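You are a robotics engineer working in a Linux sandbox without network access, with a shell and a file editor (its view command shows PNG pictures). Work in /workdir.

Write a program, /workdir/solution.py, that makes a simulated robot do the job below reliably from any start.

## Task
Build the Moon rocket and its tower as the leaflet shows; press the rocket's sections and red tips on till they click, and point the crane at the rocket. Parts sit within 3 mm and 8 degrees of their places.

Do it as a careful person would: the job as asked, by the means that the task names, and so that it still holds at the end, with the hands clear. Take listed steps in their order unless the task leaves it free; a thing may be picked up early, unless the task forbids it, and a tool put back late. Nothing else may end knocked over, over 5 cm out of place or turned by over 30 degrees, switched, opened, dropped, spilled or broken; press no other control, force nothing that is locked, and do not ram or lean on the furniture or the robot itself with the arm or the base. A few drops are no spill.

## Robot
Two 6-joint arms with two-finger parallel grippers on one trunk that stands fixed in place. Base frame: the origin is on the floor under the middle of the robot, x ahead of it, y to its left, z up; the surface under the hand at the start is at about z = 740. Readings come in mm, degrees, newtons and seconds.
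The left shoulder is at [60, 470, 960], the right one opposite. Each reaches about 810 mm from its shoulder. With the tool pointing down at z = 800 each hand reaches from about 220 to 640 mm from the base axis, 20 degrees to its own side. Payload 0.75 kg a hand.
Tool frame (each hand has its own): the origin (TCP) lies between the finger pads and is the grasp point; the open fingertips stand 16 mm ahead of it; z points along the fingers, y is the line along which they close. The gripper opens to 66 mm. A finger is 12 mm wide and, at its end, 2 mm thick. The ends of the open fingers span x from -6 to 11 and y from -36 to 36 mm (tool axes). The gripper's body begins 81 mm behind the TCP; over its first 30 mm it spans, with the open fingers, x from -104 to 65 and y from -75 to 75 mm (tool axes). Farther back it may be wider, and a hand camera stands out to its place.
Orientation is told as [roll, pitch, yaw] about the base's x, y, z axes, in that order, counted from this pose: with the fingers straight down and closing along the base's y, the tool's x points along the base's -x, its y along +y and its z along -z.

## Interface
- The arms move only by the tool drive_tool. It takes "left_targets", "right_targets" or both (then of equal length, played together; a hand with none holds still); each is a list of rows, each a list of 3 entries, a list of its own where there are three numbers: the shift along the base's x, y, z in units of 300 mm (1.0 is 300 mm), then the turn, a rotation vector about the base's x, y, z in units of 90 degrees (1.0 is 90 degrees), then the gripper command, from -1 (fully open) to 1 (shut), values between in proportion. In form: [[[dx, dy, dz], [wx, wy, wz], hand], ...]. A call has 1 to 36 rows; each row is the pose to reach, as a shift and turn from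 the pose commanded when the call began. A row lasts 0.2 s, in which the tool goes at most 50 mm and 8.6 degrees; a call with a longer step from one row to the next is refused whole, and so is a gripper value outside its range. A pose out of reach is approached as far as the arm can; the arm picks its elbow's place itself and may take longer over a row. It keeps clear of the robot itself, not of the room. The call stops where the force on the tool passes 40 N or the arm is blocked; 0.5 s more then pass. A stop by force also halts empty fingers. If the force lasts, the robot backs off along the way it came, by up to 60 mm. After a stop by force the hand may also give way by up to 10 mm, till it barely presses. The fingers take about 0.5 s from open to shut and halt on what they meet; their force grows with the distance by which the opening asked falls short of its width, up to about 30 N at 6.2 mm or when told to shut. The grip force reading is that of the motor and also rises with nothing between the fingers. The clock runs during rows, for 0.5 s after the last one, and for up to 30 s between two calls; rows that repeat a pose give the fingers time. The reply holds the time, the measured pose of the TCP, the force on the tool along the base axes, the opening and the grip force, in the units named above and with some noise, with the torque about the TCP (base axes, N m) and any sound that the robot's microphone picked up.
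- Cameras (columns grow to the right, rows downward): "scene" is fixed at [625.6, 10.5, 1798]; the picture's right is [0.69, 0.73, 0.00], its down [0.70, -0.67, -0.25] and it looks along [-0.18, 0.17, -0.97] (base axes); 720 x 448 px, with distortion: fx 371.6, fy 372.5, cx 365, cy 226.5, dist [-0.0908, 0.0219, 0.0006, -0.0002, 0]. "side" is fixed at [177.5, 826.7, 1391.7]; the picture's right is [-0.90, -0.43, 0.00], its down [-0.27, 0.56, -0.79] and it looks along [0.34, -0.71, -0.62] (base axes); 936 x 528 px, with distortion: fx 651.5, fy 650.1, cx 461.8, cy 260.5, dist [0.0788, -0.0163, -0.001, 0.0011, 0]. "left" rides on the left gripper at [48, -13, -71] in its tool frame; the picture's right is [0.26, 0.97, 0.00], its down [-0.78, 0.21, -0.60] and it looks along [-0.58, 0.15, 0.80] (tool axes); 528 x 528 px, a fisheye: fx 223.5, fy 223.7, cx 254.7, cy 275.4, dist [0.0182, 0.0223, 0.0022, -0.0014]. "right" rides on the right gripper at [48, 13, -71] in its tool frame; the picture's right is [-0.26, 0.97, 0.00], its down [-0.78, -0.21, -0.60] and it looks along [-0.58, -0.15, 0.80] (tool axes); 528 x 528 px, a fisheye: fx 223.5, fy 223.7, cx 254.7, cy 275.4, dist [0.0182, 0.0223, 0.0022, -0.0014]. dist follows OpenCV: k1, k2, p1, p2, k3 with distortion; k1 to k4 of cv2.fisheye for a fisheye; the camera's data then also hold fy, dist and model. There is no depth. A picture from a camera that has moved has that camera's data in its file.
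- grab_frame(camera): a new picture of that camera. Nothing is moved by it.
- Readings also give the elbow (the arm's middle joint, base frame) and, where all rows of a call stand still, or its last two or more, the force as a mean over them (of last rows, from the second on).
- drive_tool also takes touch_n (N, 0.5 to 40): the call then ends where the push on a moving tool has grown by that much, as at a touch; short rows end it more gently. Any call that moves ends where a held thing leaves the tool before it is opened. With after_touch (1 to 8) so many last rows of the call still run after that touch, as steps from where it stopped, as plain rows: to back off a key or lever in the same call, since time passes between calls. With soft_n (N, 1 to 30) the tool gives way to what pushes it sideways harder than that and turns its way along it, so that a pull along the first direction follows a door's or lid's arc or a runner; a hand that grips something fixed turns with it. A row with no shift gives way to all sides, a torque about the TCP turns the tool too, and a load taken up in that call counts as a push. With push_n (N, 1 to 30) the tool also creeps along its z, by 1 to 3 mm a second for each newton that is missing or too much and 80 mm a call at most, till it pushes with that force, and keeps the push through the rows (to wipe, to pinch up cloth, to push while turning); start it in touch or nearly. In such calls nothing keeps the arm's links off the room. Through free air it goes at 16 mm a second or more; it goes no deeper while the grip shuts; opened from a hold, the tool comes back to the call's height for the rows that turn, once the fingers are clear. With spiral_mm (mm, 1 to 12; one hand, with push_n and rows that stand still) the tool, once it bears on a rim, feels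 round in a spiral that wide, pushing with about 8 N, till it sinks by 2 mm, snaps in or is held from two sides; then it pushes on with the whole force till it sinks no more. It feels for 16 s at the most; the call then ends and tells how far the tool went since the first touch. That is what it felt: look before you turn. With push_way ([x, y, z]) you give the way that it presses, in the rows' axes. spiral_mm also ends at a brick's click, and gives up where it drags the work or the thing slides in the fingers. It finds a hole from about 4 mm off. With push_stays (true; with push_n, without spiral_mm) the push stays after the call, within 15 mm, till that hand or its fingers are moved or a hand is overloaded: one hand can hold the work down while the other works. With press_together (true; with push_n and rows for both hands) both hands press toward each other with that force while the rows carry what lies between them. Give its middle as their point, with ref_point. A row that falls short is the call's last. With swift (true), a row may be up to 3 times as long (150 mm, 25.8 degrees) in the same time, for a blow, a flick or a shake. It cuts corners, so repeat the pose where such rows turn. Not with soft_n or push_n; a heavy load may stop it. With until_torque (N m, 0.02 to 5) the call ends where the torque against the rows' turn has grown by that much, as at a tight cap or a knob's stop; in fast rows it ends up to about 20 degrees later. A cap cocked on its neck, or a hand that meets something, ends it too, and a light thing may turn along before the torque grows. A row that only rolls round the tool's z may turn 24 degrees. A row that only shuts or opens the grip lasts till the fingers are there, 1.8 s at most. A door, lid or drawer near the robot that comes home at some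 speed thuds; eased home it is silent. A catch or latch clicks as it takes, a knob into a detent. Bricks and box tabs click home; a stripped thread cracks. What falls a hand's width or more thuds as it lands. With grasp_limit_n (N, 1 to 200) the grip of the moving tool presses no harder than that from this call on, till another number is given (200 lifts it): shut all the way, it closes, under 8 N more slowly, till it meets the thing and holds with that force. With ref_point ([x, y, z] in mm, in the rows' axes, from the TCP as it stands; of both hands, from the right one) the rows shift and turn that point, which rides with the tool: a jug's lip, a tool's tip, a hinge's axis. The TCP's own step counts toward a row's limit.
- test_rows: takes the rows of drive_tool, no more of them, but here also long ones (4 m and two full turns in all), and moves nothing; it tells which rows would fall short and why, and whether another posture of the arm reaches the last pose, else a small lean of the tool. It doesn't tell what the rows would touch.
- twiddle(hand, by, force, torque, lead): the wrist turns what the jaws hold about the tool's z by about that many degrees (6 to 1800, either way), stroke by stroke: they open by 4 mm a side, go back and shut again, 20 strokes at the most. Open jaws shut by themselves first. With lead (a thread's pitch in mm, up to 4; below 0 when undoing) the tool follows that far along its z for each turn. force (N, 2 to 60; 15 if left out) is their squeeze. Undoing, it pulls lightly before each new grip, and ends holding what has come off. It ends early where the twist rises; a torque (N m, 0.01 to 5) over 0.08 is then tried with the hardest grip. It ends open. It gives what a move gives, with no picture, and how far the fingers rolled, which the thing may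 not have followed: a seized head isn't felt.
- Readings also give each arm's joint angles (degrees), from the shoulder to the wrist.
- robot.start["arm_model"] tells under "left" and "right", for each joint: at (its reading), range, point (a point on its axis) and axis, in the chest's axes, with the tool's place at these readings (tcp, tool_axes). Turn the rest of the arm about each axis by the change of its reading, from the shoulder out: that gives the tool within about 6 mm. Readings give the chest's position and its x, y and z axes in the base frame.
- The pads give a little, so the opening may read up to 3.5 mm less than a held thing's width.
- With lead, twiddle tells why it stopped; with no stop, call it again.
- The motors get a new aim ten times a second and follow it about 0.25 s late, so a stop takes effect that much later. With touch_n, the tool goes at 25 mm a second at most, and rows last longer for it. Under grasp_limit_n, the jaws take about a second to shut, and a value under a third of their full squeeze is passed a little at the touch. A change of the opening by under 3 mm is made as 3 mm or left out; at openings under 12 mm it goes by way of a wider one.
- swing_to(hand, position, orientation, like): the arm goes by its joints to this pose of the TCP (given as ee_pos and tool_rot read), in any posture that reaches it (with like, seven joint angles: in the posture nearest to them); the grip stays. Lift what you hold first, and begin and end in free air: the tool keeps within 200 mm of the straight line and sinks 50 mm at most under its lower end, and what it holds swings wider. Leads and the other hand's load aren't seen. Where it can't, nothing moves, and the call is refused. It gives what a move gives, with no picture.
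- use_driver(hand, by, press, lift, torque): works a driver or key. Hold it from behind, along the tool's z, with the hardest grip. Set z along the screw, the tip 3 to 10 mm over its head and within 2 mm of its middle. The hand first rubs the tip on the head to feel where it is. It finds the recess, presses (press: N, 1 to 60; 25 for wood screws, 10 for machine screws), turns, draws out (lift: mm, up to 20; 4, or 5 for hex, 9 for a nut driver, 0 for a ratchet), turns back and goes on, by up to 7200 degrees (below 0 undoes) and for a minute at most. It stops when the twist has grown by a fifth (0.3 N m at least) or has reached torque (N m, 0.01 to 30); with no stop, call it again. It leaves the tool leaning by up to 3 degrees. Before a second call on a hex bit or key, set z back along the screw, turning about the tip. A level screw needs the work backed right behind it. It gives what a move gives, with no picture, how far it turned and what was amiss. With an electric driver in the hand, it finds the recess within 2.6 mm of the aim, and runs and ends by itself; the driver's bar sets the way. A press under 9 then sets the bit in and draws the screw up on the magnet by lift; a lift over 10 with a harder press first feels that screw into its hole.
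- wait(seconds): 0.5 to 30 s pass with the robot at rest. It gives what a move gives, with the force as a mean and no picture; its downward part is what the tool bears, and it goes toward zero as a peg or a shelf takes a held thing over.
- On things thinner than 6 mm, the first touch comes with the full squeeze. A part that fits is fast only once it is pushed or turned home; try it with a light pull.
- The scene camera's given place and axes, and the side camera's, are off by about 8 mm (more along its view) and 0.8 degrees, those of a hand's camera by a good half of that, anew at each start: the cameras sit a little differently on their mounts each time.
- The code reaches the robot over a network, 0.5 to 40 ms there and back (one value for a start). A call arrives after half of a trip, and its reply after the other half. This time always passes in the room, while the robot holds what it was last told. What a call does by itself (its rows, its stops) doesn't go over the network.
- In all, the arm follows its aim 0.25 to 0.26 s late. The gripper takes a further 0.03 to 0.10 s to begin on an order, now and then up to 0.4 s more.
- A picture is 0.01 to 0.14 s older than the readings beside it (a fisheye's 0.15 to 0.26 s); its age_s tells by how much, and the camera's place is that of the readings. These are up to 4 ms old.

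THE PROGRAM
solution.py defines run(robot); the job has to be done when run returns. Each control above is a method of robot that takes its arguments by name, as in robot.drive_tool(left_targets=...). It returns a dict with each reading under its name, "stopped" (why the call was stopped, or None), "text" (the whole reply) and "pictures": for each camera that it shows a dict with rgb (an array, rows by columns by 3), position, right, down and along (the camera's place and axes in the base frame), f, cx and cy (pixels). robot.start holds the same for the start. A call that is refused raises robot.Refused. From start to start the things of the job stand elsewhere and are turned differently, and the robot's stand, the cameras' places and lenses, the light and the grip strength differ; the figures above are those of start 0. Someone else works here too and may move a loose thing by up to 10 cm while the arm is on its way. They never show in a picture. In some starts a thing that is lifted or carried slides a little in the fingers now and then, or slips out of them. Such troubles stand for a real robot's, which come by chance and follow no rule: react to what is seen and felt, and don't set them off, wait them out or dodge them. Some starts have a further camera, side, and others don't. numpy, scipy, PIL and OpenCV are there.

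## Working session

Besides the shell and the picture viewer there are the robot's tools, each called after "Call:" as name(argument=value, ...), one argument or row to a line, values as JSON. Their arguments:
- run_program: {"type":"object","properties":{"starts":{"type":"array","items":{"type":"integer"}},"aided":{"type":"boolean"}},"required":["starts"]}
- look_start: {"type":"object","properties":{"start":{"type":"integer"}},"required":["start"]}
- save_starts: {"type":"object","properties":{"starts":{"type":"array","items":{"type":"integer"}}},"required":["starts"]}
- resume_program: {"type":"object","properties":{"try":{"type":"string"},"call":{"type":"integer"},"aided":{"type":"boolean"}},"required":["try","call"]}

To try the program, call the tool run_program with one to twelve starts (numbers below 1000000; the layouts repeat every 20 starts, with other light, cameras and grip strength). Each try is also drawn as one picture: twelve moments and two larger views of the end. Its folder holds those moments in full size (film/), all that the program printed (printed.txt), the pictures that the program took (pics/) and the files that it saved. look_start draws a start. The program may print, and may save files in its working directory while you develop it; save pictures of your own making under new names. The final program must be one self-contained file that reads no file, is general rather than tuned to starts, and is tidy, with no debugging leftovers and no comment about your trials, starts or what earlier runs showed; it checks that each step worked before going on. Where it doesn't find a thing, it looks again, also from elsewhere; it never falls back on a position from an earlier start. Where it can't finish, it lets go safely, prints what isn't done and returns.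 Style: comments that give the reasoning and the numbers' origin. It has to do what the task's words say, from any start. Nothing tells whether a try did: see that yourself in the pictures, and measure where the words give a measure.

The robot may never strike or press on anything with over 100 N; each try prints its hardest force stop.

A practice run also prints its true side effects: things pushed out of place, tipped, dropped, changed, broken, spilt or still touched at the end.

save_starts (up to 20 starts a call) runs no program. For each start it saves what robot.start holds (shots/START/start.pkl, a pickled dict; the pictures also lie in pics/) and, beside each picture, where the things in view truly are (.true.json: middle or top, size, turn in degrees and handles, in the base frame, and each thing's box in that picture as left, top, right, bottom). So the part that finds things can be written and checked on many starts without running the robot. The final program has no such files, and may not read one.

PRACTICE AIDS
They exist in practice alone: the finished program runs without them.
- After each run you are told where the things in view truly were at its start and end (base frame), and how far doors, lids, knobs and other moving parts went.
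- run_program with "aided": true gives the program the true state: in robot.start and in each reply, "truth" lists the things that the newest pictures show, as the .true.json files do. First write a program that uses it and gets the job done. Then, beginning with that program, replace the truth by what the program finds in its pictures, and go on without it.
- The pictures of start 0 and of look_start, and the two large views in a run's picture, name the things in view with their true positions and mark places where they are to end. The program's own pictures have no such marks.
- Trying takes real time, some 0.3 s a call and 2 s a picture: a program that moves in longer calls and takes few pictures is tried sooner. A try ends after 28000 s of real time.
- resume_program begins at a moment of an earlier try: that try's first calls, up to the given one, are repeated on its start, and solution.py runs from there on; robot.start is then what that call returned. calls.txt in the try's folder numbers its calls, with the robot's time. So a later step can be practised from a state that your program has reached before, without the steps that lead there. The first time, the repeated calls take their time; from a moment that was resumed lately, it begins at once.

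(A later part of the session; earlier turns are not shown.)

```bash
cd /workdir; cat src/k_build.py; cat ex/dbg.py
```

```text
# ------------------------------------------------------------------ building

class Builder(Surveyor):
    TRIES = 8  # mishaps that one group of steps may have before the job is given up
    HARDEST = 36  # N; push fits take up to about 25, and the joints' friction some more

    def __init__(self, robot):
        super().__init__(robot)
        self.groups = leaflet_steps()
        self.origin = None  # where the held part was taken from
        self.shaken = False  # whether there is a sign that something built has come apart

    def heard(self, *words):
        return any(word in sound for word in words for sound in self.sounds)

    def lose(self, part, why):
        if part not in self.lost:
            self.lost.append(part)
        return Mishap(f"the {part.name} {why}")

    # -------------------------------------------------------------- taking a part

    def sight(self, arm, part, doubt):
        """Makes sure that a loose part is still about where it was, and refines its pose."""
        picture, before = self.shoot(arm), part.local
        share, count = self.look(picture, {part: resting_spread(part, doubt)}, (8 + 3 * doubt, 4), 600).seen(part)
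        if share < self.FOUND and (count > 25 or doubt > 2):
            part.local = before
            raise self.lose(part, "isn't where it was")
        return picture, share

    def faces_other_way(self, picture, part, share):
        """From afar a fin looks much the same both ways round; this turns it round if that fits a near picture better."""
        before = part.T
        part.T = before @ turn("z", 180)
        if Fit([picture], self.things, [part], {part: resting_spread(part, 3)}, None, (17, 4), 600).seen(part)[0] > share:
            return True
        part.T = before
        return False

    def holds(self, arm):
        """The pads give by up to 3.5 mm, and empty fingers shut to about nothing."""
        return abs(arm.width + 1.5 - KINDS[arm.held.name].width) < 5 and arm.width > 1.2

    def inspect(self, arm, doubt, base=None):
        """Makes sure that the part is still in the fingers, and finds how it sits there and where its base is."""
        part, picture = arm.held, self.shoot(arm)
        if not self.holds(arm):
            raise Mishap(f"the {part.name} isn't in the fingers")
        before = part.local
        for size, reach, guesses in ((doubt, (9, 3), 300), (7, (30, 9, 3), 3000)):
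            # The pads let it slide between them and swivel about their line, but little else.
            free = {part: spread_about(arm.T @ GRIP_POINT, part.T, size, 0.3, size, 0.4, 1.5 * size, 0.4)}
            # A built part stands a little off its place, by the play of all joints below it.
            fit = self.look(picture, {**free, **({base: spread(0.4, 0.4, 0.2)} if base else {})}, reach, guesses)
            if fit.seen(part)[0] > self.FOUND or fit.seen(part)[1] < 15:
                return fit
            part.local = before
        raise Mishap(f"the {part.name} has shifted in the fingers")

    def take(self, part, leg):
        arm, kind = leg.arm, KINDS[part.name]

        def above(height):
            return leaned(arm, shift(0, 0, height) @ part.T @ leg.hold, part.T[:3, 3] + (0, 0, height))

        part.T = part.T @ leg.spin
        arm.opening = kind.opening
        self.travel(arm, above(leg.rise + 25))
        picture, share = self.sight(arm, part, 3)
        if part.name == "fin" and lean_of(part.T) < 30 and self.faces_other_way(picture, part, share):
            raise Mishap("the fin faces the other way")
        self.check_on_others(picture, part)
        if any(body in self.loose and norm(body.T[:2, 3] - part.T[:2, 3]) < 200 for body in self.lost):
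            raise Mishap(f"something near the {part.name} has been moved")
        self.move(arm, above(leg.rise), 8, rest=2)
        self.sight(arm, part, 1)
        self.correct(arm, above(leg.rise), (kind.opening - kind.width) / 5, 4)
        try:
            self.move(arm, above(1), 5, rest=2, free=False, touch_n=14)
            # Friction may keep the hand up to 6 mm high; a fingertip that lands on the part keeps it 11 or more.
            if arm.T[2, 3] > above(9)[2, 3]:
                raise self.lose(part, "was in the fingers' way")
            self.sight(arm, part, 0.6)
        except Mishap:
            self.move(arm, shift(0, 0, leg.rise) @ arm.T, 5, free=False)
            raise
        self.correct(arm, above(0), 1.5)
        self.grip(arm, 0, kind.force)
        if part.parent in self.trays:  # the light tray follows a part that the fingers pull aside, above all a fin
            self.loosen(part.parent, 3 if part.name == "fin" else 1.5)
        self.origin, arm.held = part.T, part
        part.attach(arm)
        # Shutting has centred the part between the fingers and squared it to them.
        miss = gap(inverse(leg.hold @ GRIP_POINT), inverse(GRIP_POINT) @ part.local)
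        swivel = GRIP_POINT @ pose(axes=rotation((0, miss[4], 0))) @ inverse(leg.hold @ GRIP_POINT)
        grip = (leg.hold @ GRIP_POINT)[:3, 3]
        part.local = shift(*(apply(part.local, grip) - apply(swivel, grip)) * (1, 0, 1)) @ swivel
        if not self.holds(arm):
            self.release(arm, self.origin, None, leg.rise)
            raise self.lose(part, "wasn't gripped")
        self.move(arm, leaned(arm, shift(0, 0, 20) @ arm.T, part.T[:3, 3] + (0, 0, 20)), 5, rest=2)
        self.inspect(arm, 1.2)

    # -------------------------------------------------------------- putting it down

    def let_go(self, arm, T, parent):
        """Opens the fingers; the part is then taken to be at T."""
        part, arm.held = arm.held, None
        self.grip(arm, KINDS[part.name].opening)
        part.attach(parent)
        part.T = T

    def release(self, arm, T, parent, rise):
        """Lets go of the part and lifts the fingers clear of it."""
        self.let_go(arm, T, parent)
        self.move(arm, leaned(arm, shift(0, 0, rise) @ arm.T, T[:3, 3] + (0, 0, rise)), 5, rest=2)

    def price(self, arm, place, rise):
        """How awkward it is to bring the held part down to a pose as it now sits in the fingers (inf: impossible)."""
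        part, outline = arm.held, self.outlines[arm]
        tools = [shift(0, 0, height) @ place @ inverse(part.local) for height in (3, rise)]
        others = [body for body in self.things + self.obstacles if body is not part]
        room = min(outline.room(arm.angles(tool), KINDS[part.name].opening, others) for tool in tools)
        return strain(arm, np.array(tools)).max() + 8 * (1 - min(room, 1)) ** 2 if room > outline.LEAST / 2 else np.inf

    def set_down(self, arm, spot, rise):
        part = arm.held

        def above(height):
            return leaned(arm, shift(0, 0, height) @ spot @ inverse(part.local), spot[:3, 3] + (0, 0, height))

        self.travel(arm, above(25))
        with contextlib.suppress(Mishap):  # it is lowered till it bears, however it sits
            self.inspect(arm, 2.5)
        self.move(arm, above(5), 6)
        self.correct(arm, above(5), 2, 1)
        self.move(arm, above(-2), 1.5, free=False)
        self.press(arm, above(0), 8, lambda: part.T[2, 3] < spot[2, 3] + 1)
        self.release(arm, pose((*part.T[:2, 3], spot[2, 3]), spot[:3, :3]), None, rise)
        self.settle_on_floor(part)
        self.sight(arm, part, 1.5)

    def put_away(self, arm):
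        """Frees a hand after a mishap, by setting its part down where that is easiest."""
        part, kind = arm.held, KINDS[arm.held.name]
        if not self.holds(arm):
            floor = floor_under(self.landmarks, part.T[None, :2, 3])[0][0]
            self.release(arm, upright(*part.T[:2, 3], floor), None, 10)
            self.lose(part, "has slipped out")
            return
        others = [body for body in self.things + self.obstacles if body is not part]
        spots = [rest.T @ spin for rest in resting_places(self.landmarks, others, kind) for spin in kind.spins]
        spots += [self.origin] * (part.name != "fin")  # a fin might miss its narrow holder
        spots.sort(key=lambda spot: strain(arm, spot @ inverse(part.local)) + norm(spot[:3, 3] - part.T[:3, 3]) / 300)
        rise = kind.shape.high[2] + 22 - inverse(part.local)[2, 3]
        spot = next((spot for spot in spots[:300] if self.price(arm, spot, rise) < 6), self.origin)
        self.set_down(arm, spot, max(rise, 35))

    def base_of(self, step):
        return step.base.part if step.base else self.pad

    def mount(self, leg):
        """Brings the held part onto its peg or into its slot, presses it home and lets go."""
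        arm, part, step = leg.arm, leg.arm.held, leg.station.step
        base = self.base_of(step)

        def seat(aside=0.0):
            return base.T @ shift(aside) @ step.local @ leg.end_spin

        def above(height, aside=0.0):
            place = shift(0, 0, height) @ seat(aside)
            return leaned(arm, place @ inverse(part.local), place[:3, 3])

        def height():
            return part.T[2, 3] - seat()[2, 3]

        def entered():
            # That is deeper than the bevels of peg and socket allow for a miss. A catch holds a part up to 4 mm high.
            return height() < max(step.entry - 3.2, 4.1)

        def look(doubt):
            fit = self.inspect(arm, doubt, base if step.base else None)
            if self.pad in self.lost:
                raise Mishap("the pad has been moved")
            if step.base and self.missed(fit, base):
                self.shaken = True
                raise Mishap(f"the {step.base.title} isn't in its place")

        self.sounds.clear()
        self.travel(arm, above(step.entry + 25, step.aside))
        look(2.5)
        if self.price(arm, seat(), step.entry + 8) == np.inf:
            raise Mishap(f"the {part.name} sits too far askew in the fingers")
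        self.move(arm, above(step.entry + 4, step.aside), 6, rest=2)
        for radii in ((), (1, 1.8), (1.2, 2.2), (0.8, 1.5, 2.8), (1.2, 2, 3.5), (0.8, 1.5, 2.5)):
            look(0.8)
            self.correct(arm, above(step.entry + 3.5), 0.9, 3)
            self.move(arm, above(step.entry - 6), 1.5, free=False)
            self.press(arm, above(0), 8, entered)
            for radius in radii:
                if not entered():
                    self.stir(arm, above(step.entry - 1), radius, 6)
                    self.press(arm, above(0), 8, entered)
            if entered():
                break
            self.move(arm, above(step.entry + 6), 3, rest=2, free=False)
        else:
            raise Mishap(f"the {step.title} didn't find its seat")
        if height() > 4.1:
            self.move(arm, above(0), 2.5, free=False)
        if step.clicks:
            # A hand that sinks past the seat without a click is sliding down the part.
            self.press(arm, above(0), self.HARDEST, lambda: self.clicked() or height() < -2.5)
        else:  # these fits are loose: what is left of the way, the part slides by its own weight
            self.press(arm, above(0), 16, lambda: height() < 2.5)
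        self.loosen(self.pad, 0.7)
        tool = above(0)
        self.let_go(arm, seat(), base)
        if step.clicks and not self.clicked():
            self.push_on_shoulder(arm, part, tool)
        self.move(arm, leaned(arm, shift(0, 0, leg.end_rise) @ tool, part.T[:3, 3] + (0, 0, leg.end_rise)), 5, rest=2)
        self.confirm(arm, part, step, self.clicked() or not step.clicks)

    def clicked(self):
        return self.heard("snap", "click")

    def push_on_shoulder(self, arm, part, tool):
        """Presses a part home whose fit is tighter than the pads' friction: with the fingertips, beside its neck."""
        kind = KINDS[part.name]
        height, opening = kind.neck
        grasp = inverse(part.T) @ tool
        finger = apply(grasp, self.outlines[arm].finger + (0, opening / 2, 0))
        lowest = finger[norm(finger[:, :2]) < kind.width / 2 + 2, 2].min(initial=height)

        def poised():
            place = shift(0, 0, height + 3.5 - lowest) @ part.T
            return leaned(arm, place @ grasp, place[:3, 3])

        self.move(arm, poised(), 5, rest=2)
        self.look(self.shoot(arm), {part: spread(0.5, 0.5, 0.5)})
        self.correct(arm, poised(), 1.2, 3)
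        self.grip(arm, opening, kind.force - 3)
        self.press(arm, poised(), self.HARDEST, lambda: self.clicked() or arm.T[2, 3] < poised()[2, 3] - 11)
        self.grip(arm, kind.opening)

    def confirm(self, arm, part, step, home):
        """Looks whether a part that was let go is in its place; if not, it counts as loose again."""
        seat = part.local
        picture = self.shoot(arm)
        share, count = self.look(picture, {part: spread(1, 1, 3, 1, 1)}, (14, 3), 600).seen(part)
        miss = gap(seat, part.local)
        if count > 25 and share < self.MISSED:
            raise self.lose(part, "isn't in its place")
        if not home or miss[2] > 2.5:
            raise Mishap(f"the {step.title} isn't home")
        part.local, step.part = step.local, part
        self.loose.remove(part)

    # -------------------------------------------------------------- the whole job

    def audit(self):
        """Looks the built parts over. One that is gone counts as loose again, and so does what stood on it."""
        middle = self.pad.T[:3, 3]
        pictures = self.scout(self.nearest_arm(middle), middle, ((330, -30, 25), (330, 30, 25)))
        self.shaken, gone = False, []
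        self.sounds.clear()
        for step in itertools.chain(*self.groups):
            if step.part and self.pad not in self.lost:
                fit = Fit(pictures, self.things, [step.part], {step.part: spread(1, 1, 1)}, None, (5, 3))
                fit.undo()
                if self.missed(fit, step.part) or step.base in gone:
                    gone.append(step)
                    self.loose.append(step.part)
                    self.lost.append(step.part)
                    step.part = None
        if self.lost and (gone or self.pad in self.lost):
            self.shaken = self.pad in self.lost
            raise Mishap(f"the {gone[0].title if gone else 'pad'} isn't in its place any more")

    def advance(self, steps, chance):
        """Makes one carry toward any of these steps."""
        kind, bodies = KINDS[steps[0].name], self.things + self.obstacles
        parts = [part for part in self.loose if part.name == kind.name]
        if not parts:
            self.search([kind.name], self.pad.T[:3, 3])
            return
        # A part that lies has the fewest ways to a place, so it gets the first choice.
        parts = [part for part in parts if lean_of(part.T) > 30] or parts
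        goals = [Station(self.base_of(step).T @ step.local, step.entry + 8, step) for step in steps]
        plans = []
        for part in parts:
            rests = resting_places(self.landmarks, [body for body in bodies if body is not part], kind)
            plans.append((*Planner(list(self.outlines.values()), part, goals, rests, bodies, chance).plan(), part))
        _, leg, part = min(plans, key=lambda plan: plan[0])
        if leg is None:
            raise self.lose(part, "can't be brought to its place by either hand")
        self.work_with(leg.arm)
        self.take(part, leg)
        if leg.station.step:
            self.mount(leg)
        else:
            self.set_down(leg.arm, leg.station.T @ leg.end_spin, leg.end_rise)

    def free_hands(self):
        for arm in self.arms:
            if arm.held:
                self.put_away(arm)

    def due(self):
        """The steps that may come next."""
        return next(filter(None, ([step for step in group if step.part is None] for group in self.groups)), [])

    def build(self):
        mishaps = collections.Counter()
        while True:
            task = self.due()[0].title if self.due() else "last look"
            try:
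                self.free_hands()
                self.recover()
                if self.shaken or self.heard("thud") or not self.due():
                    self.audit()
                if not self.due():
                    return
                self.advance(self.due(), 0.4 * max(mishaps[task] - 1, 0))
            except (Mishap, self.robot.Refused) as mishap:
                mishaps[task] += 1
                if mishaps[task] == self.TRIES:
                    raise
                print(f"Trying again: {mishap}.")

    def withdraw(self):
        """Sets down what is held and takes both hands clear, as far as that can be done."""
        for action in [self.free_hands] + [functools.partial(self.park, arm) for arm in self.arms]:
            with contextlib.suppress(Mishap, self.robot.Refused):
                action()


def run(robot):
    builder = Builder(robot)
    try:
        builder.survey()
        builder.build()
    except (Mishap, robot.Refused) as mishap:
        print(f"Giving up: {mishap}.")
    builder.withdraw()
    undone = [step.title for group in builder.groups for step in group if step.part is None]
    print("Not done: " + ", ".join(undone) if undone else "The rocket and its tower are built.")
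import pickle,time,traceback,sys
np.set_printoptions(precision=1,suppress=True,linewidth=200)
LOG=[]; DRV=[]; OUT=open('log.txt','w'); CALLS=[0]
class Proxy:
    def __init__(s,robot): s.r=robot; s.start=robot.start; s.Refused=robot.Refused
    def __getattr__(s,n):
        f=getattr(s.r,n)
        def g(**k):
            r=f(**k); CALLS[0]+=1
            x=[l for l in r.get('text','').split('\n') if l and not l.startswith(('left_','right_','time','chest','left joints allow','right joints allow','left joint a','right joint a'))]
            if x and n!='grab_frame': print('%4d         !!'%CALLS[0],x,file=OUT,flush=True)
            return r
        return g
def note(b,*a): print('%4d %5.0f'%(CALLS[0],b.reply['time']),*a,file=OUT,flush=True)
def dd(d): return np.r_[d[:3],np.degrees(d[3:])]
def hook(cls,name):
    def deco(f):
        orig=getattr(cls,name); setattr(cls,name,lambda self,*a,**k: f(orig,self,*a,**k))
    return deco
def held_err(b,arm):
    leg=getattr(b,'leg',None)
    if not arm.held or not leg: return ''
    st=leg.station.step; G=(b.base_of(st).T@st.local if st else leg.station.T)@leg.end_spin; d=dd(gap(G,arm.held.T))
    return 'part %s'%d if norm(d[:2])<30 else ''
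@hook(Rig,'follow')
def _(orig,b,arm,path,rest=1,free=True,**o):
    q0,c0,l0=arm.q,arm.chain.angles(arm.command),arm.bias.copy(); orig(b,arm,path,rest,free,**o)
    DRV.append(dict(call=CALLS[0],hand=arm.hand,q0=q0,c0=c0,path=np.array(path),cmd=arm.chain.angles(arm.command),q=arm.q,slack=arm.slack,lead=l0,free=free,rest=rest,stop=b.reply['stopped'],F=arm.force,J=arm.chain.jacobian(arm.q)))
@hook(Rig,'move')
def _(orig,b,arm,goal,*a,**k):
    orig(b,arm,goal,*a,**k); note(b,'  move',dd(gap(goal,arm.T))[:3],held_err(b,arm),'F',arm.force)
@hook(Rig,'stir')
def _(orig,b,arm,c,r,f):
    orig(b,arm,c,r,f); note(b,'  stir',r,held_err(b,arm),'F',arm.force)
@hook(Rig,'grip')
def _(orig,b,arm,w,*a):
    T=arm.T; orig(b,arm,w,*a); note(b,'  grip',w,'->',arm.width,b.reply[arm.hand+'_grasp_force'],dd(gap(T,arm.T))[:3])
@hook(Rig,'bear')
def _(orig,b,arm,line,f):
    orig(b,arm,line,f); L=b.line; note(b,'    bear %d trim'%f,(line-L)[:2,3],'off',dd(gap(L,arm.T)),'F',arm.force,'w',arm.width)
@hook(Rig,'press')
def _(orig,b,arm,line,most,done):
    b.line=line; orig(b,arm,line,most,done)
@hook(Surveyor,'travel')
def _(orig,b,arm,goal):
    orig(b,arm,goal); note(b,' travel',arm.hand,goal[:3,3].round(),dd(gap(goal,arm.T))[:3],'q',np.degrees(arm.q).round(),'bias',np.degrees(arm.bias))
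@hook(Surveyor,'look')
def _(orig,b,pic,free=None,*a,**k):
    arm=pic.parent; T=arm.T; B={x:x.local for x in free or {}}; P=[x.T for x in b.landmarks]
    f=orig(b,pic,free,*a,**k)
    note(b,'  look',*['%s %.2f/%d'%(x.name[0],*f.seen(x))+(' MOVED%s'%dd(gap(p,x.T))[[0,1,5]] if norm(gap(p,x.T))>2 else '') for x,p in zip(b.landmarks,P) if f.seen(x)[1]>10],'arm',dd(gap(T,arm.T))[:3],*['| %s %.2f/%d %s'%(x.name,*f.seen(x),dd(gap(B[x],x.local))) for x in B],held_err(b,arm),'LOST %s'%[x.name for x in b.lost] if b.lost else '')
    LOG.append(dict(call=CALLS[0],pic={k:v for k,v in pic.data.items() if k!='rgb'},T=pic.T,hand=arm.hand,q=arm.q,width=arm.width,tool=arm.T,bodies=[(x.name,x.T,getattr(x.parent,'hand',None)) for x in b.things]))
    return f
@hook(Finder,'find')
def _(orig,f,views,*a):
    t=time.process_time(); body,share=orig(f,views,*a)
    print('           FIND',f.name,'%.2f'%share,*((body.T[:3,3].round(),'yaw %.0f lean %.0f'%(yaw_of(body.T),lean_of(body.T))) if body else ()),'views',len(views),'cpu %.1f'%(time.process_time()-t),file=OUT,flush=True); return body,share
@hook(Builder,'take')
def _(orig,b,part,leg):
    b.leg=leg; h=leg.hold
    note(b,'TAKE',part.name,part.T[:3,3].round(),'lean %.0f'%lean_of(part.T),leg.arm.hand,'tilt %.0f'%bearing([-h[2,2],h[:3,2]@np.cross(h[:3,1],(0,0,1))]),'grip',(h@GRIP_POINT)[:3,3],'to',leg.station.step.title if leg.station.step else leg.station.T[:3,3].round())
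    orig(b,part,leg)
for _n in ('mount','set_down','put_away','search','relocate','confirm','push_on_shoulder','audit'):
    hook(Builder,_n)(lambda orig,b,*a,_n=_n: (note(b,' '+_n.upper()),orig(b,*a))[1])
@hook(Surveyor,'align')
def _(orig,b,pics):
    P=[x.T for x in b.trays]; orig(b,pics); note(b,' ALIGN',*[dd(gap(p,x.T))[[0,1,5]] for p,x in zip(P,b.trays)])
@hook(Surveyor,'missed')
def _(orig,b,fit,body):
    r=orig(b,fit,body)
    if r or (sys._getframe(2).f_code.co_name=='audit'): note(b,'    missed' if r else '    audit',body.name,'%.2f/%d'%fit.seen(body))
    return r
@hook(Mishap,'__init__')
def _(orig,e,*a): orig(e,*a); print('%4d       MISHAP'%CALLS[0],*a,file=OUT,flush=True)
_run=run
def run(robot):
    t=time.time()
    try: _run(Proxy(robot))
    finally:
        pickle.dump(LOG,open('log.pkl','wb')); pickle.dump(DRV,open('drv.pkl','wb')); print('real %.0f cpu %.0f'%(time.time()-t,time.process_time()),file=OUT,flush=True)
```

```bash
cd /workdir; cat pr.py; python pr.py . 028_start43 028_start26 | cut -c1-260
```

```text
"""per part: presses as force(height|stray)"""
import re,sys
for run in sys.argv[2:]:
    print('==',run); cur=None; out=[]
    for l in open(f'runs/{run}/log.txt'):
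        if 'TAKE' in l:
            if cur: out.append(cur)
            w=l.split(); cur=w[0]+' '+w[3]+re.search(r'tilt (\S+)',l).group(1)+('' if 'to [' not in l else '(relay)')+':'
        elif cur is None: continue
        elif 'heard' in l: cur+=' <%s>'%re.search(r'heard[^\']*',l).group(0)[7:30]
        elif 'stopped' in l: cur+=' STOP'
        elif 'PUSH_ON' in l: cur+=' SH'
        elif 'MISHAP' in l: cur+=' MISHAP'
        elif 'stir' in l: cur+=' s'
        elif 'bear' in l:
            m=re.search(r'bear (\d+).*off \[([^\]]*)\]',l); p=[float(x) for x in m.group(2).split()]
            if len(cur)<330: cur+=' %s(%.1f|%.1f)'%(m.group(1),p[2],(p[0]**2+p[1]**2)**.5)
    out.append(cur)
    for c in out:
        if c and re.search(sys.argv[1],c) and not c.endswith(':'): print(c)
== 028_start43
34 tail24: 4(3.1|0.7) 4(3.1|0.7) 4(3.0|0.7) 8(1.2|0.6) 0(1.3|0.4)
56 fin12: 4(35.7|0.4) 8(34.5|1.7) 8(31.7|2.0) 8(28.1|2.0) 0(28.2|0.6) 4(2.9|0.4) 8(2.9|0.4) 12(2.7|0.7) 16(2.3|0.9) 8(2.4|1.2) 0(2.5|0.4)
88 fin24: 4(1.3|1.2) 0(1.6|1.2)
172 first24: 4(5.0|0.6) 0(4.9|0.7) 4(2.1|0.1) 8(1.8|0.1) 12(1.6|0.5) 16(1.8|1.1) 16(1.8|1.1) 16(1.7|1.0) 20(1.6|0.6) <snap> 24(0.6|0.8) 16(0.6|0.7) 8(0.6|0.4) 0(0.7|0.4)
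203 booster12: 4(10.1|0.4) 8(8.9|0.8) 8(6.1|1.6) 0(6.2|1.2)
246 tip90: 4(2.3|1.3) 4(2.3|1.1) 4(1.9|0.8) 8(1.4|0.7) 12(0.8|0.4) 16(0.4|0.1) <snap> 20(-1.2|0.4) 12(-1.2|0.4) 4(-1.0|0.6) 0(-0.5|0.6)
276 tip34: 4(5.7|0.9) 4(5.7|1.2) 4(5.8|1.6) 8(5.7|0.5) 0(5.6|1.6) 4(4.4|0.6) 8(4.1|0.2) 12(2.1|2.5) 12(-2.7|3.3) 4(-2.1|0.9) 0(-1.2|0.7) SH 4(1.1|0.5) 8(1.0|1.0) 8(1.0|1.2) 8(1.0|1.6) 12(0.9|0.2) 16(0.8|0.4) 20(0.7|0.1) <snap> 24(-0.6|0.1) 16(-0.5|0.6) 8(-0.4|
330 ring12: MISHAP
341 ring12: 4(7.9|0.2) 8(3.9|1.9) 0(4.1|0.4) 4(2.6|0.6) 8(2.3|0.4) 12(2.2|0.2) 16(2.1|0.4) <snap> 20(1.2|0.8) 12(1.3|0.8) 4(1.4|0.9) 0(1.5|0.8)
373 second12: 4(2.3|0.6) 8(2.1|0.5) 12(2.2|0.2) 16(2.1|0.4) 20(1.9|0.8) 20(1.9|0.9) 20(1.9|0.9) 24(1.7|0.4) <snap> 28(0.8|0.5) 20(0.9|0.3) 12(1.0|0.2) 4(1.2|0.6) 0(1.3|0.6)
407 third-24: 4(3.1|1.3) 4(3.0|1.2) 4(2.9|1.0) 8(2.3|0.5) 12(2.1|1.0) 12(2.1|1.0) 12(2.1|0.9) 16(2.0|0.7) <snap> 20(0.9|0.8) 12(1.0|0.6) 4(1.2|0.3) 0(1.2|0.3)
440 capsule-24: 4(6.3|2.5) 4(3.8|1.7) 0(5.7|1.1) 4(3.3|1.2) 4(3.3|1.1) 4(3.3|1.3) 8(3.3|1.8) 8(3.3|1.3) 8(3.3|1.1) 12(3.2|1.1) 12(3.1|0.9) 12(3.1|0.9) 16(3.0|1.1) 16(3.0|1.0) 16(3.0|0.9) 20(2.9|1.1) 20(2.9|1.0) 20(2.9|1.0) <pop, snap> 24(2.7|0.8) <snap> 16(2.2
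488 escape-34: 4(4.5|1.6) 4(4.4|2.3) 4(4.7|1.8) 8(4.4|0.6) 0(5.0|0.6) 4(4.1|0.9) 4(4.1|1.0) 4(4.1|0.9) 8(3.8|1.3) 0(4.3|1.7) s 4(4.2|1.1) 4(4.1|1.2) 4(4.1|1.6) 8(4.5|0.4) <snap> 12(3.0|0.9) 4(3.2|1.4) 0(3.3|1.6)
533 tower0: 4(2.8|1.3) 4(2.8|1.4) 4(2.7|1.3) 8(1.5|1.4) 0(1.9|1.3) MISHAP
561 tower0: MISHAP
577 tower0: MISHAP
595 tower-12: 4(2.9|1.1) 4(2.9|1.0) 4(2.9|0.8) 8(2.7|0.9) 8(2.7|0.9) 8(2.7|1.0) 12(2.6|1.0) 12(2.6|0.9) 12(2.6|1.0) 16(2.5|0.8) 16(2.5|0.8) 16(2.5|0.7) 8(2.8|0.8) 0(2.8|0.9)
== 028_start26
92 tail0: 4(2.8|0.5) 8(1.6|0.6) 0(3.4|0.9)
170 fin0: 4(35.5|2.4) 4(32.9|2.8) 4(33.5|2.3) 8(28.6|2.2) 0(28.5|0.4)
193 first12: 4(5.5|1.0) 0(5.6|1.2) 4(1.1|0.4) 8(1.0|0.4) 12(0.8|0.6) 16(0.7|0.7) 20(0.4|0.8) 20(0.3|0.8) 20(0.3|0.7) <snap> 24(-0.8|0.9) 16(-0.7|0.8) 8(-0.6|0.8) 0(-0.4|1.1)
249 booster12: 4(11.0|1.2) 4(10.9|1.2) 4(8.7|1.3) 0(9.7|2.1) 4(12.7|0.8) 4(12.4|0.4) 8(11.5|1.8) 8(11.1|1.8) 8(11.0|1.7) 0(10.6|1.7) s
285 tip0: 4(2.3|0.5) 8(1.6|0.8) 8(1.5|0.5) 12(1.0|0.4) 16(-0.8|1.3) 16(-1.4|1.2) 16(-1.5|0.6) 20(-1.5|0.7) 20(-1.5|0.7) 20(-1.5|0.9) 24(-1.6|0.7) 24(-1.6|0.7) 24(-1.7|0.7) 28(-1.7|0.5) 32(-1.8|0.6) 36(-1.9|0.5) 28(-1.7|0.8) 20(-1.5|0.6) 12(-1.3|0.8) 4(-1.0|1.0
334 tip12: 4(1.9|0.4) 8(0.9|1.3) 8(0.9|1.3) 8(0.9|0.8) 12(0.7|0.3) 16(-1.5|0.5) 20(-4.9|0.6) 12(-5.0|0.3) 4(-4.8|0.9) 0(-4.4|0.5) SH STOP 4(6.7|2.7) 4(8.1|1.1) 4(9.8|1.6) 8(12.3|3.4) 8(20.6|0.6) 8(26.2|0.7) 12(26.6|1.0) 12(27.0|0.9) 12(26.9|0.6) 16(23.3|0.5) 2
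393 ring34: MISHAP
407 ring43: MISHAP
430 ring24: 4(6.1|0.9) 4(5.9|1.0) 4(5.7|1.2) 8(2.8|1.0) 0(2.6|0.9) 4(1.8|0.5) 8(1.8|0.6) 12(1.7|1.1) 12(1.6|0.9) 12(1.6|0.9) 16(0.5|0.9) 16(-0.3|0.7) 20(-0.5|0.2) 24(-9.8|1.6) 16(-9.9|0.5) 8(-9.7|0.5) 0(-9.3|1.5) SH 4(0.6|1.3) 4(0.6|1.3) 4(0.4|1.0) 8(-0.6|0.8)
488 second49: MISHAP 4(1.1|1.7) 4(1.1|0.7) 4(1.1|0.8) 8(1.1|0.9) 8(1.1|1.1) 8(1.1|1.1) 0(2.2|2.5)
524 second34: 4(2.5|1.1) 4(2.5|1.1) 4(2.4|1.1) 8(2.2|0.7) 12(2.0|0.7) 12(1.9|0.3) 16(1.7|0.3) 20(1.6|0.5) <snap> 24(0.4|0.4) 16(0.5|0.3) 8(0.6|0.3) 0(1.0|1.3)
556 third49: 4(8.7|0.9) 4(9.0|1.7) 4(9.1|1.8) 8(9.0|1.3) 8(8.8|0.6) 0(8.9|0.6) 4(8.5|0.6) 8(8.1|1.4) 8(8.0|1.5) 8(8.1|1.9) 0(10.5|0.6) s 4(8.1|1.3) 4(8.0|1.4) 4(7.9|1.4) 8(7.8|1.6) 8(7.8|1.6) 8(7.8|1.6) 0(7.8|0.7) s 4(7.8|0.5) 8(7.7|1.5) 8(7.7|1.6) 8(7.7|1.7) 
668 capsule54: 4(1.5|1.0) 4(1.8|1.0) 4(2.1|0.7) 8(1.2|1.1) 8(1.3|0.7) 12(1.0|0.5) 16(0.3|0.6) 20(-0.5|0.2) <snap> 24(-3.6|0.6) 16(-3.8|0.4) 8(-3.7|0.2) 0(-3.5|0.5)
707 escape54: 4(1.9|0.8) 4(1.9|0.8) 4(2.0|0.9) 8(1.8|1.0) 8(2.1|0.9) 8(2.1|0.5) 12(1.7|1.2) 12(1.7|1.7) 12(1.7|0.6) 16(-4.2|2.0) 8(-4.1|0.7) 0(-4.0|0.7) SH 4(-0.4|0.5) 8(-0.7|1.0) 8(-0.7|2.0) 8(-0.6|0.6) 12(-0.8|0.8) 12(-0.8|0.4) <snap> 16(-2.1|0.3) 8(-1.9|0.6
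753 tower24: MISHAP 4(1.5|1.0) 4(1.5|1.0) 4(1.5|0.8) 8(1.2|0.9) 8(1.2|0.9) 8(1.2|1.0) 0(1.4|1.5) MISHAP
815 tower34: 4(2.4|0.3) 0(2.5|0.2)
```

```bash
cd /workdir; awk '$1>=345 && $1<=395' runs/028_start26/log.txt | cut -c1-230 | head -70
```

```text
 345   683   move [ 1.4 -0.5 -0.2]  F [-0.2 -0.6 -1.9]
 346   683   look g 0.50/100 p 0.96/67 arm [-0.2  0.1 -0. ] | tip 0.98/122 [-0.4 -0.1 -2.  -0.4 -3.7  0.1]  
 346   683  MOUNT
 347   690  travel left [508. 100. 911.] [-0.3 -2.4 -2. ] q [-41.  46.  47.   4.  78. -39.] bias [ 0.   0.1 -0.  -0.  -0.2 -0. ]
 348   690   look g 0.82/111 MOVED[ 1.9 -0.5 -0.6] b 0.97/70 p 0.89/227 arm [-0.3 -0.3  0.3] | tip 0.96/113 [-0.6  0.1  0.2 -0.1 -0.7  0. ] | booster 0.53/50 [-0.4 -1.1 -0.1  0.   0.  -0. ] part [-0.2 -1.3 30.7 -0.3 -1.  -0.9] 
 349   692   move [-0.7  0.1 -2.3] part [-0.8  0.1  9.5  0.1  0.1  0. ] F [-3.6  3.3  0.3]
 350   692   look g 0.77/121 b 0.96/61 p 0.84/221 arm [ 0.1  0.2 -0.3] | tip 0.93/112 [ 0.1 -0.  -0.1  0.1  0.3 -0. ] | booster 0.26/18 [-0.1  0.  -0.   0.   0.  -0. ] part [-1.1  0.5  9.4 -0.1  0.2  0. ] 
 351   694   move [ 0.7 -0.1 -2.2] part [ 0.6 -0.1  9.1 -0.2  0.   0. ] F [-2.   1.9  0.4]
 352   694   move [0.4 0.5 0.8] part [ 0.3  0.5 12.1  0.1  0.1  0.1] F [ 0.1 -0.1 -1.3]
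 353   696   move [ 0.8 -0.2  2.5] part [ 0.9 -0.2  4.3 -0.2 -0.1  0. ] F [-0.6  1.   0.7]
 354   698   move [ 1.2 -0.9  2.6] part [ 1.3 -0.9  2.6 -0.2 -0.2  0. ] F [ 1.6 -0.9  2.6]
 355   699     bear 4 trim [0. 0.] off [0.3 0.3 1.9 0.  0.  0. ] F [ 2.7 -1.9  2.4] w 25.1
 356   700     bear 8 trim [-0.3 -0.3] off [-0.9  0.9  0.9  0.2  0.2 -0.1] F [-3.2  2.5  3.7] w 25.1
 357   702     bear 8 trim [ 0.4 -1. ] off [-0.9  0.9  0.9  0.3  0.3 -0. ] F [-5.   5.   3.7] w 25.1
 358   703     bear 8 trim [ 1.1 -1.7] off [-0.5  0.6  0.9  0.4  0.4  0.1] F [-5.6  4.2  3.5] w 25.1
 359   704     bear 12 trim [ 1.5 -2.3] off [ 0.3 -0.1  0.7  0.4  0.4  0.1] F [-4.7  3.7  7.7] w 25.1
 360   706     bear 16 trim [ 1.2 -2.2] off [ 0.5 -0.1 -1.5  0.2  0.2 -0. ] F [ 4.3 -2.8 13.1] w 24.8
 361   707     bear 20 trim [ 0.8 -2.1] off [-0.6  0.1 -4.9  0.3  0.3 -0. ] F [ 4.3 -3.2 15.3] w 24.8
 362   708     bear 12 trim [ 0.8 -1.3] off [-0.3  0.  -5.   0.3  0.3 -0. ] F [ 1.8 -0.9 10.8] w 24.8
 363   710     bear 4 trim [ 0.3 -0.5] off [-0.9  0.2 -4.8  0.2  0.2 -0.1] F [-0.7  0.2  2.4] w 24.8
 364   711     bear 0 trim [0. 0.] off [-0.4  0.3 -4.4  0.1  0.  -0.2] F [-4.2  3.9 -1.1] w 24.8
 365   712   grip 42.0 -> 41.9 0.1 [-0.6 -0.4  0.2]
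 365   712  PUSH_ON_SHOULDER
 366   714   move [0.1 0.2 3.3]  F [-0.7  0.7 -3.4]
 367   714   look g 0.77/118 b 0.97/68 p 0.80/233 arm [-0.4  0.1  0.1] | tip 0.99/92 [ 0.2  0.2 -0.2  0.   0.   0. ]  
 368   716   move [ 1.4 -0.8  2.2]  F [-3.   2.4  0.7]
 369   717   move [ 0.4  0.2 -0.2]  F [ 1.7 -0.9  1.1]
 370         !! ['stopped in row 3 (left hand): the held thing left the tool; the commanded pose is now the measured one']
 370   719   grip 9 -> 9.7 0.2 [-0.5 -0.8  1.6]
 371   720     bear 4 trim [0. 0.] off [ 1.6 -2.2  6.7 -0.6 -0.6  0.1] F [ 6.5 -4.7  1.2] w 7.8
 372   721     bear 4 trim [-1.3  1.8] off [ 0.3 -1.1  8.1 -0.5 -0.5  0. ] F [ 6.3 -7.3  0.3] w 7.8
 373   723     bear 4 trim [-1.5  2.7] off [-1.4  0.7  9.8 -0.4 -0.3  0. ] F [ 8.1 -6.9  0.4] w 7.8
 374   724     bear 8 trim [-0.4  2.1] off [-3.1  1.5 12.3 -0.2  0.1  0.1] F [-2.6  2.9 -1.1] w 7.8
 375   725     bear 8 trim [2.1 0.9] off [-0.5 -0.4 20.6 -0.5 -0.3  0.2] F [-6.7  6.1 -1.2] w 7.8
 376   727     bear 8 trim [2.5 1.3] off [-0.3 -0.6 26.2 -0.4 -0.2  0.2] F [-7.6  5.2 -1.4] w 7.8
 377   728     bear 12 trim [2.8 1.7] off [-1.   0.2 26.6 -0.1  0.3  0.3] F [-1.6  1.2  0.8] w 7.8
 378   729     bear 12 trim [3.5 1.5] off [-0.9  0.3 27.  -0.1  0.4  0.2] F [-7.7  5.8 -2. ] w 7.8
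 379   731     bear 12 trim [3.5 1.3] off [-0.6  0.2 26.9 -0.1  0.4  0.2] F [-7.7  4.8 -1.9] w 7.8
 380   732     bear 16 trim [3.5 1.1] off [-0.3  0.4 23.3  0.3  0.8  0.2] F [-4.5  3.5  0.6] w 7.8
 381   733     bear 20 trim [3.5 0.7] off [-2.9  2.2 10.6  1.3  2.1  0.3] F [-7.   6.3 -1.4] w 7.8
 382   735     bear 20 trim [ 3.5 -1. ] off [ 0.4 -0.   0.8  0.8  1.2  0.1] F [ 4.6 -3.8  5.8] w 8.9
 383   736     bear 24 trim [ 3.2 -1. ] off [ 1.2 -0.6 -0.   0.2  0.5 -0.2] F [ 2.8 -3.9 14.3] w 9.5
 384   737     bear 24 trim [ 2.2 -0.5] off [ 0.7 -0.3 -0.2  0.1  0.3 -0.2] F [ 3.4 -3.3 15.1] w 9.5
 385   738     bear 24 trim [ 1.6 -0.3] off [-0.6  0.1 -0.3  0.1  0.3 -0.2] F [ 4.5 -4.6 13.8] w 9.5
 386         !! ['heard: snap']
 386   740     bear 28 trim [ 2.1 -0.4] off [-1.2 -0.1 -1.6 -0.   0.4 -0.2] F [ 4.1 -3.6 16. ] w 10.0
 387   741     bear 20 trim [ 2.2 -0.2] off [-1.9  0.5 -1.5  0.2  0.7 -0.1] F [-5.2  3.3  7.4] w 10.0
 388   742     bear 12 trim [ 2.1 -0.4] off [-0.6  0.4 -0.9  0.2  0.4 -0.1] F [-3.9  2.8  3.2] w 9.5
 389         !! ['stopped in row 3 (left hand): the held thing left the tool; the commanded pose is now the measured one']
 389   743     bear 4 trim [ 0.9 -0.2] off [ 0.5 -0.3  1.2 -0.   0.1 -0.1] F [-2.   1.7 -0.7] w 7.8
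 390   745     bear 0 trim [0. 0.] off [ 1.6 -0.3  6.4 -0.3 -0.5 -0. ] F [ 1.7 -1.4 -2.3] w 7.8
 391   746   grip 42.0 -> 41.9 0.1 [ 0.1 -0.3  0.5]
 392   747   move [ 1.9 -0.8  1.2]  F [-0.7  2.3 -1.5]
 392   747  CONFIRM
 393   747   look g 0.78/127 b 0.99/69 p 0.79/242 arm [-0.3 -0.3 -0.4] | tip 1.00/86 [ 1.  -0.1 -2.2  0.2 -1.5  0. ]  
 393   747 TAKE ring [ 348. -154.  744.] lean 0 left tilt 34 grip [ 0.  0. 14.] to black ring
 394   753  travel left [ 347. -152.  816.] [-0.2 -2.4 15.5] q [-65.  57.  48.  -1.  39.  -3.] bias [-0.1  0.8 -0.4  0.7  0.4 -0.6]
 395   753   look b 0.88/241 arm [ 0.2 -0.1 -1.7] | ring 0.15/188 [3.  1.4 0.  0.  0.  0. ]  
 395       MISHAP the ring isn't where it was
 395   753  SEARCH
```

```bash
cd /workdir; python pr.py . 028_start27 028_start45 | cut -c1-360; grep -E "TAKE|MISHAP|real|SEARCH|PUSH_ON|PUT_AWAY|!!" runs/028_start27/log.txt | cut -c1-200 | head -80
```

```text
== 028_start27
208 fin0: 4(32.4|1.1) 4(32.3|1.2) 4(32.0|1.1) 8(26.9|1.6) 0(23.7|0.5) MISHAP
234 fin0: 4(37.1|0.2) 8(36.9|0.3) 0(37.3|0.6) 4(35.7|0.7) 8(32.1|2.0) 8(27.0|2.1) 0(23.3|0.7) 4(2.6|0.8) 4(2.6|0.8) 4(2.5|0.8) 8(2.4|0.8) 0(2.7|1.3)
316 first34: 4(1.5|0.6) 8(1.3|0.4) 12(1.2|0.8) 12(1.6|1.1) 12(1.5|0.8) 16(1.4|0.8) 16(1.3|0.6) 20(1.0|0.5) 24(0.8|0.4) <snap> 28(-4.0|1.5) 20(-5.0|1.2) 12(-5.2|0.4) 4(-5.1|0.4) 0(-5.1|0.4)
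416 tip90: 4(1.8|0.4) 8(1.7|0.2) 12(1.4|0.3) 16(1.2|0.1) 20(0.3|0.0) 24(-3.4|0.1) 16(-3.2|0.5) 8(-3.0|0.4) 0(-2.0|0.8) SH 4(0.1|0.4) 8(-0.4|0.3) 12(-0.6|0.3) 16(-0.9|0.4) 20(-1.0|0.4) <snap> 24(-2.3|0.7) 16(-2.2|0.6) 8(-2.0|0.3) 0(-0.5|0.2)
477 tip0: 4(4.7|0.5) 8(2.0|1.6) 0(2.0|1.3) 4(1.5|0.5) 8(1.0|0.7) 12(-0.1|0.7) <snap> 16(-1.4|0.8) 8(-1.4|1.0) 0(-1.2|0.5)
505 ring12: 4(8.0|1.2) 4(8.0|1.3) 4(7.0|1.2) 8(4.0|0.6) 0(3.9|1.3) 4(3.2|0.3) 8(3.1|0.5) 12(3.1|0.6) 16(2.5|1.1) 16(1.7|1.1) 16(1.6|0.9) 20(1.4|0.1) <snap> 24(0.3|0.3) 16(0.3|0.1) 8(0.5|0.1) 0(0.7|0.5)
539 second24: 4(2.5|0.3) 8(2.3|0.3) 12(2.4|0.7) 12(2.4|0.8) 12(2.4|0.8) 16(2.1|1.1) 16(2.0|0.8) 16(2.0|0.4) <snap> 20(1.1|0.4) 12(1.1|0.2) 4(1.3|0.2) 0(1.5|1.3)
569 third24: 4(1.1|0.1) 8(0.9|0.6) 12(0.9|1.1) 12(0.9|1.1) 12(0.9|1.1) 16(1.0|0.2) 20(0.7|0.4) <snap> 24(-0.4|0.5) 16(-0.3|0.3) 8(-0.3|0.3) 0(-0.1|0.5)
598 capsule24: 4(1.3|0.9) 4(1.4|0.6) 8(1.2|1.0) 8(1.2|1.0) 8(1.2|1.0) 12(1.2|0.3) 16(1.1|0.4) 20(0.6|0.9) <snap> 20(-0.3|0.4) 12(-0.3|0.2) 4(-0.2|0.3) 0(-0.2|0.3)
631 escape-34: 4(7.8|1.6) 4(7.8|1.6) 4(7.9|0.8) 8(2.2|1.0) 0(2.1|1.6) 4(1.7|0.7) 4(1.7|0.7) 8(1.9|1.1) 8(1.9|1.3) 8(1.9|1.3) 12(1.4|1.7) 12(1.3|1.5) 12(1.3|1.4) <snap> 16(-2.0|1.9) 8(-1.8|1.0) 0(-1.6|1.4) MISHAP
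668 escape34: MISHAP MISHAP MISHAP MISHAP MISHAP MISHAP MISHAP
== 028_start45
34 tail24: 4(0.7|0.5) 0(0.3|0.6)
53 fin12: 4(33.4|0.8) 4(33.0|0.6) 8(29.3|1.9) 0(29.2|0.4)
109 fin34: 4(30.7|0.1) 0(32.3|0.4)
156 fin12: 4(32.8|2.0) 4(32.9|1.7) 4(32.9|1.3) 8(31.7|1.4) 8(31.7|1.6) 8(31.7|1.6) 0(35.8|1.5)
190 first34: 4(1.9|0.7) 4(1.9|0.7) 4(1.9|0.8) 8(1.7|0.5) 12(1.6|0.5) 16(1.5|0.9) 16(1.5|1.1) 16(1.2|1.2) 20(0.8|1.5) 20(0.7|1.4) <snap> 20(0.4|0.4) 12(0.4|0.2) 4(0.6|0.8) 0(0.8|1.2)
  34    86  SEARCH
 108   337 TAKE tail [441. 297. 744.] lean 0 left tilt 34 grip [ 0.  0. 23.] to tail section
 129   372 TAKE fin [328. 187. 744.] lean 1 left tilt -24 grip [ 4.  0. 25.] to fin
 149   408 TAKE fin [374. 192. 744.] lean 2 left tilt 0 grip [ 4.  0. 25.] to [337.   3. 740.]
 168   447 TAKE fin [338.   3. 740.] lean 0 right tilt 0 grip [ 4.  0. 25.] to fin
 190   492 TAKE fin [328. 287. 744.] lean 0 left tilt 0 grip [ 4.  0. 25.] to [337.   2. 740.]
 208   529 TAKE fin [335.   2. 740.] lean 0 right tilt 0 grip [ 4.  0. 25.] to fin
 234       MISHAP the fin isn't home
 234   570 TAKE fin [ 464. -100.  767.] lean 1 right tilt 0 grip [ 4.  0. 25.] to fin
 274   627 TAKE fin [370. 287. 744.] lean 1 left tilt 0 grip [ 4.  0. 25.] to [383.  49. 740.]
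 293   668 TAKE fin [384.  48. 740.] lean 1 right tilt 24 grip [10.  0. 22.] to fin
 316   712 TAKE first [532. 294. 744.] lean 0 left tilt 34 grip [ 0.  0. 60.] to first stage
 344         !! ['heard: snap']
 351   768 TAKE booster [531. 162. 744.] lean 0 left tilt 34 grip [ 0.  0. 80.] to booster
 374   804 TAKE booster [530. 222. 744.] lean 0 left tilt 12 grip [ 0.  0. 80.] to [322. -10. 740.]
 393   842 TAKE booster [321. -10. 740.] lean 0 right tilt 0 grip [ 0.  0. 80.] to booster
 416   887 TAKE tip [469. 210. 758.] lean 100 left tilt 90 grip [ 0.  0. 13.] to red tip
 443   939  PUSH_ON_SHOULDER
 452         !! ['heard: snap']
 458   958 TAKE tip [436. 160. 744.] lean 0 left tilt 0 grip [ 0.  0. 13.] to [325.   2. 740.]
 477  1000 TAKE tip [324.   4. 740.] lean 0 right tilt 0 grip [ 0.  0. 13.] to red tip
 500         !! ['heard: snap']
 505  1043 TAKE ring [ 361. -240.  744.] lean 0 right tilt 12 grip [ 0.  0. 14.] to black ring
 533         !! ['heard: snap']
 539  1093 TAKE second [ 544. -260.  744.] lean 0 right tilt 24 grip [ 0.  0. 34.] to second stage
 563         !! ['heard: snap']
 569  1140 TAKE third [ 455. -243.  744.] lean 0 right tilt 24 grip [ 0.  0. 21.] to third stage
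 592         !! ['heard: snap']
 598  1187 TAKE capsule [ 354. -316.  744.] lean 0 right tilt 24 grip [ 0.  0. 15.] to capsule
 625         !! ['heard: snap']
 631  1240 TAKE escape [ 350. -371.  744.] lean 0 right tilt -34 grip [ 0.  0. 14.] to escape tower
 663         !! ['heard: snap']
 668       MISHAP the escape tower isn't home
 668  1298 TAKE escape [ 455.  -61. 1021.] lean 1 right tilt 34 grip [ 0.  0. 14.] to escape tower
 674       MISHAP the escape isn't where it was
 675  1314  SEARCH
 701       MISHAP the escape can't be brought to its place by either hand
 701  1381  SEARCH
 792       MISHAP the escape is nowhere to be seen
 792  1631  SEARCH
 819       MISHAP the escape can't be brought to its place by either hand
 819  1707  SEARCH
 910       MISHAP the escape is nowhere to be seen
 910  1959  SEARCH
1002       MISHAP the escape is nowhere to be seen
1002  2216  SEARCH
1094       MISHAP the escape is nowhere to be seen
real 2165 cpu 286
```

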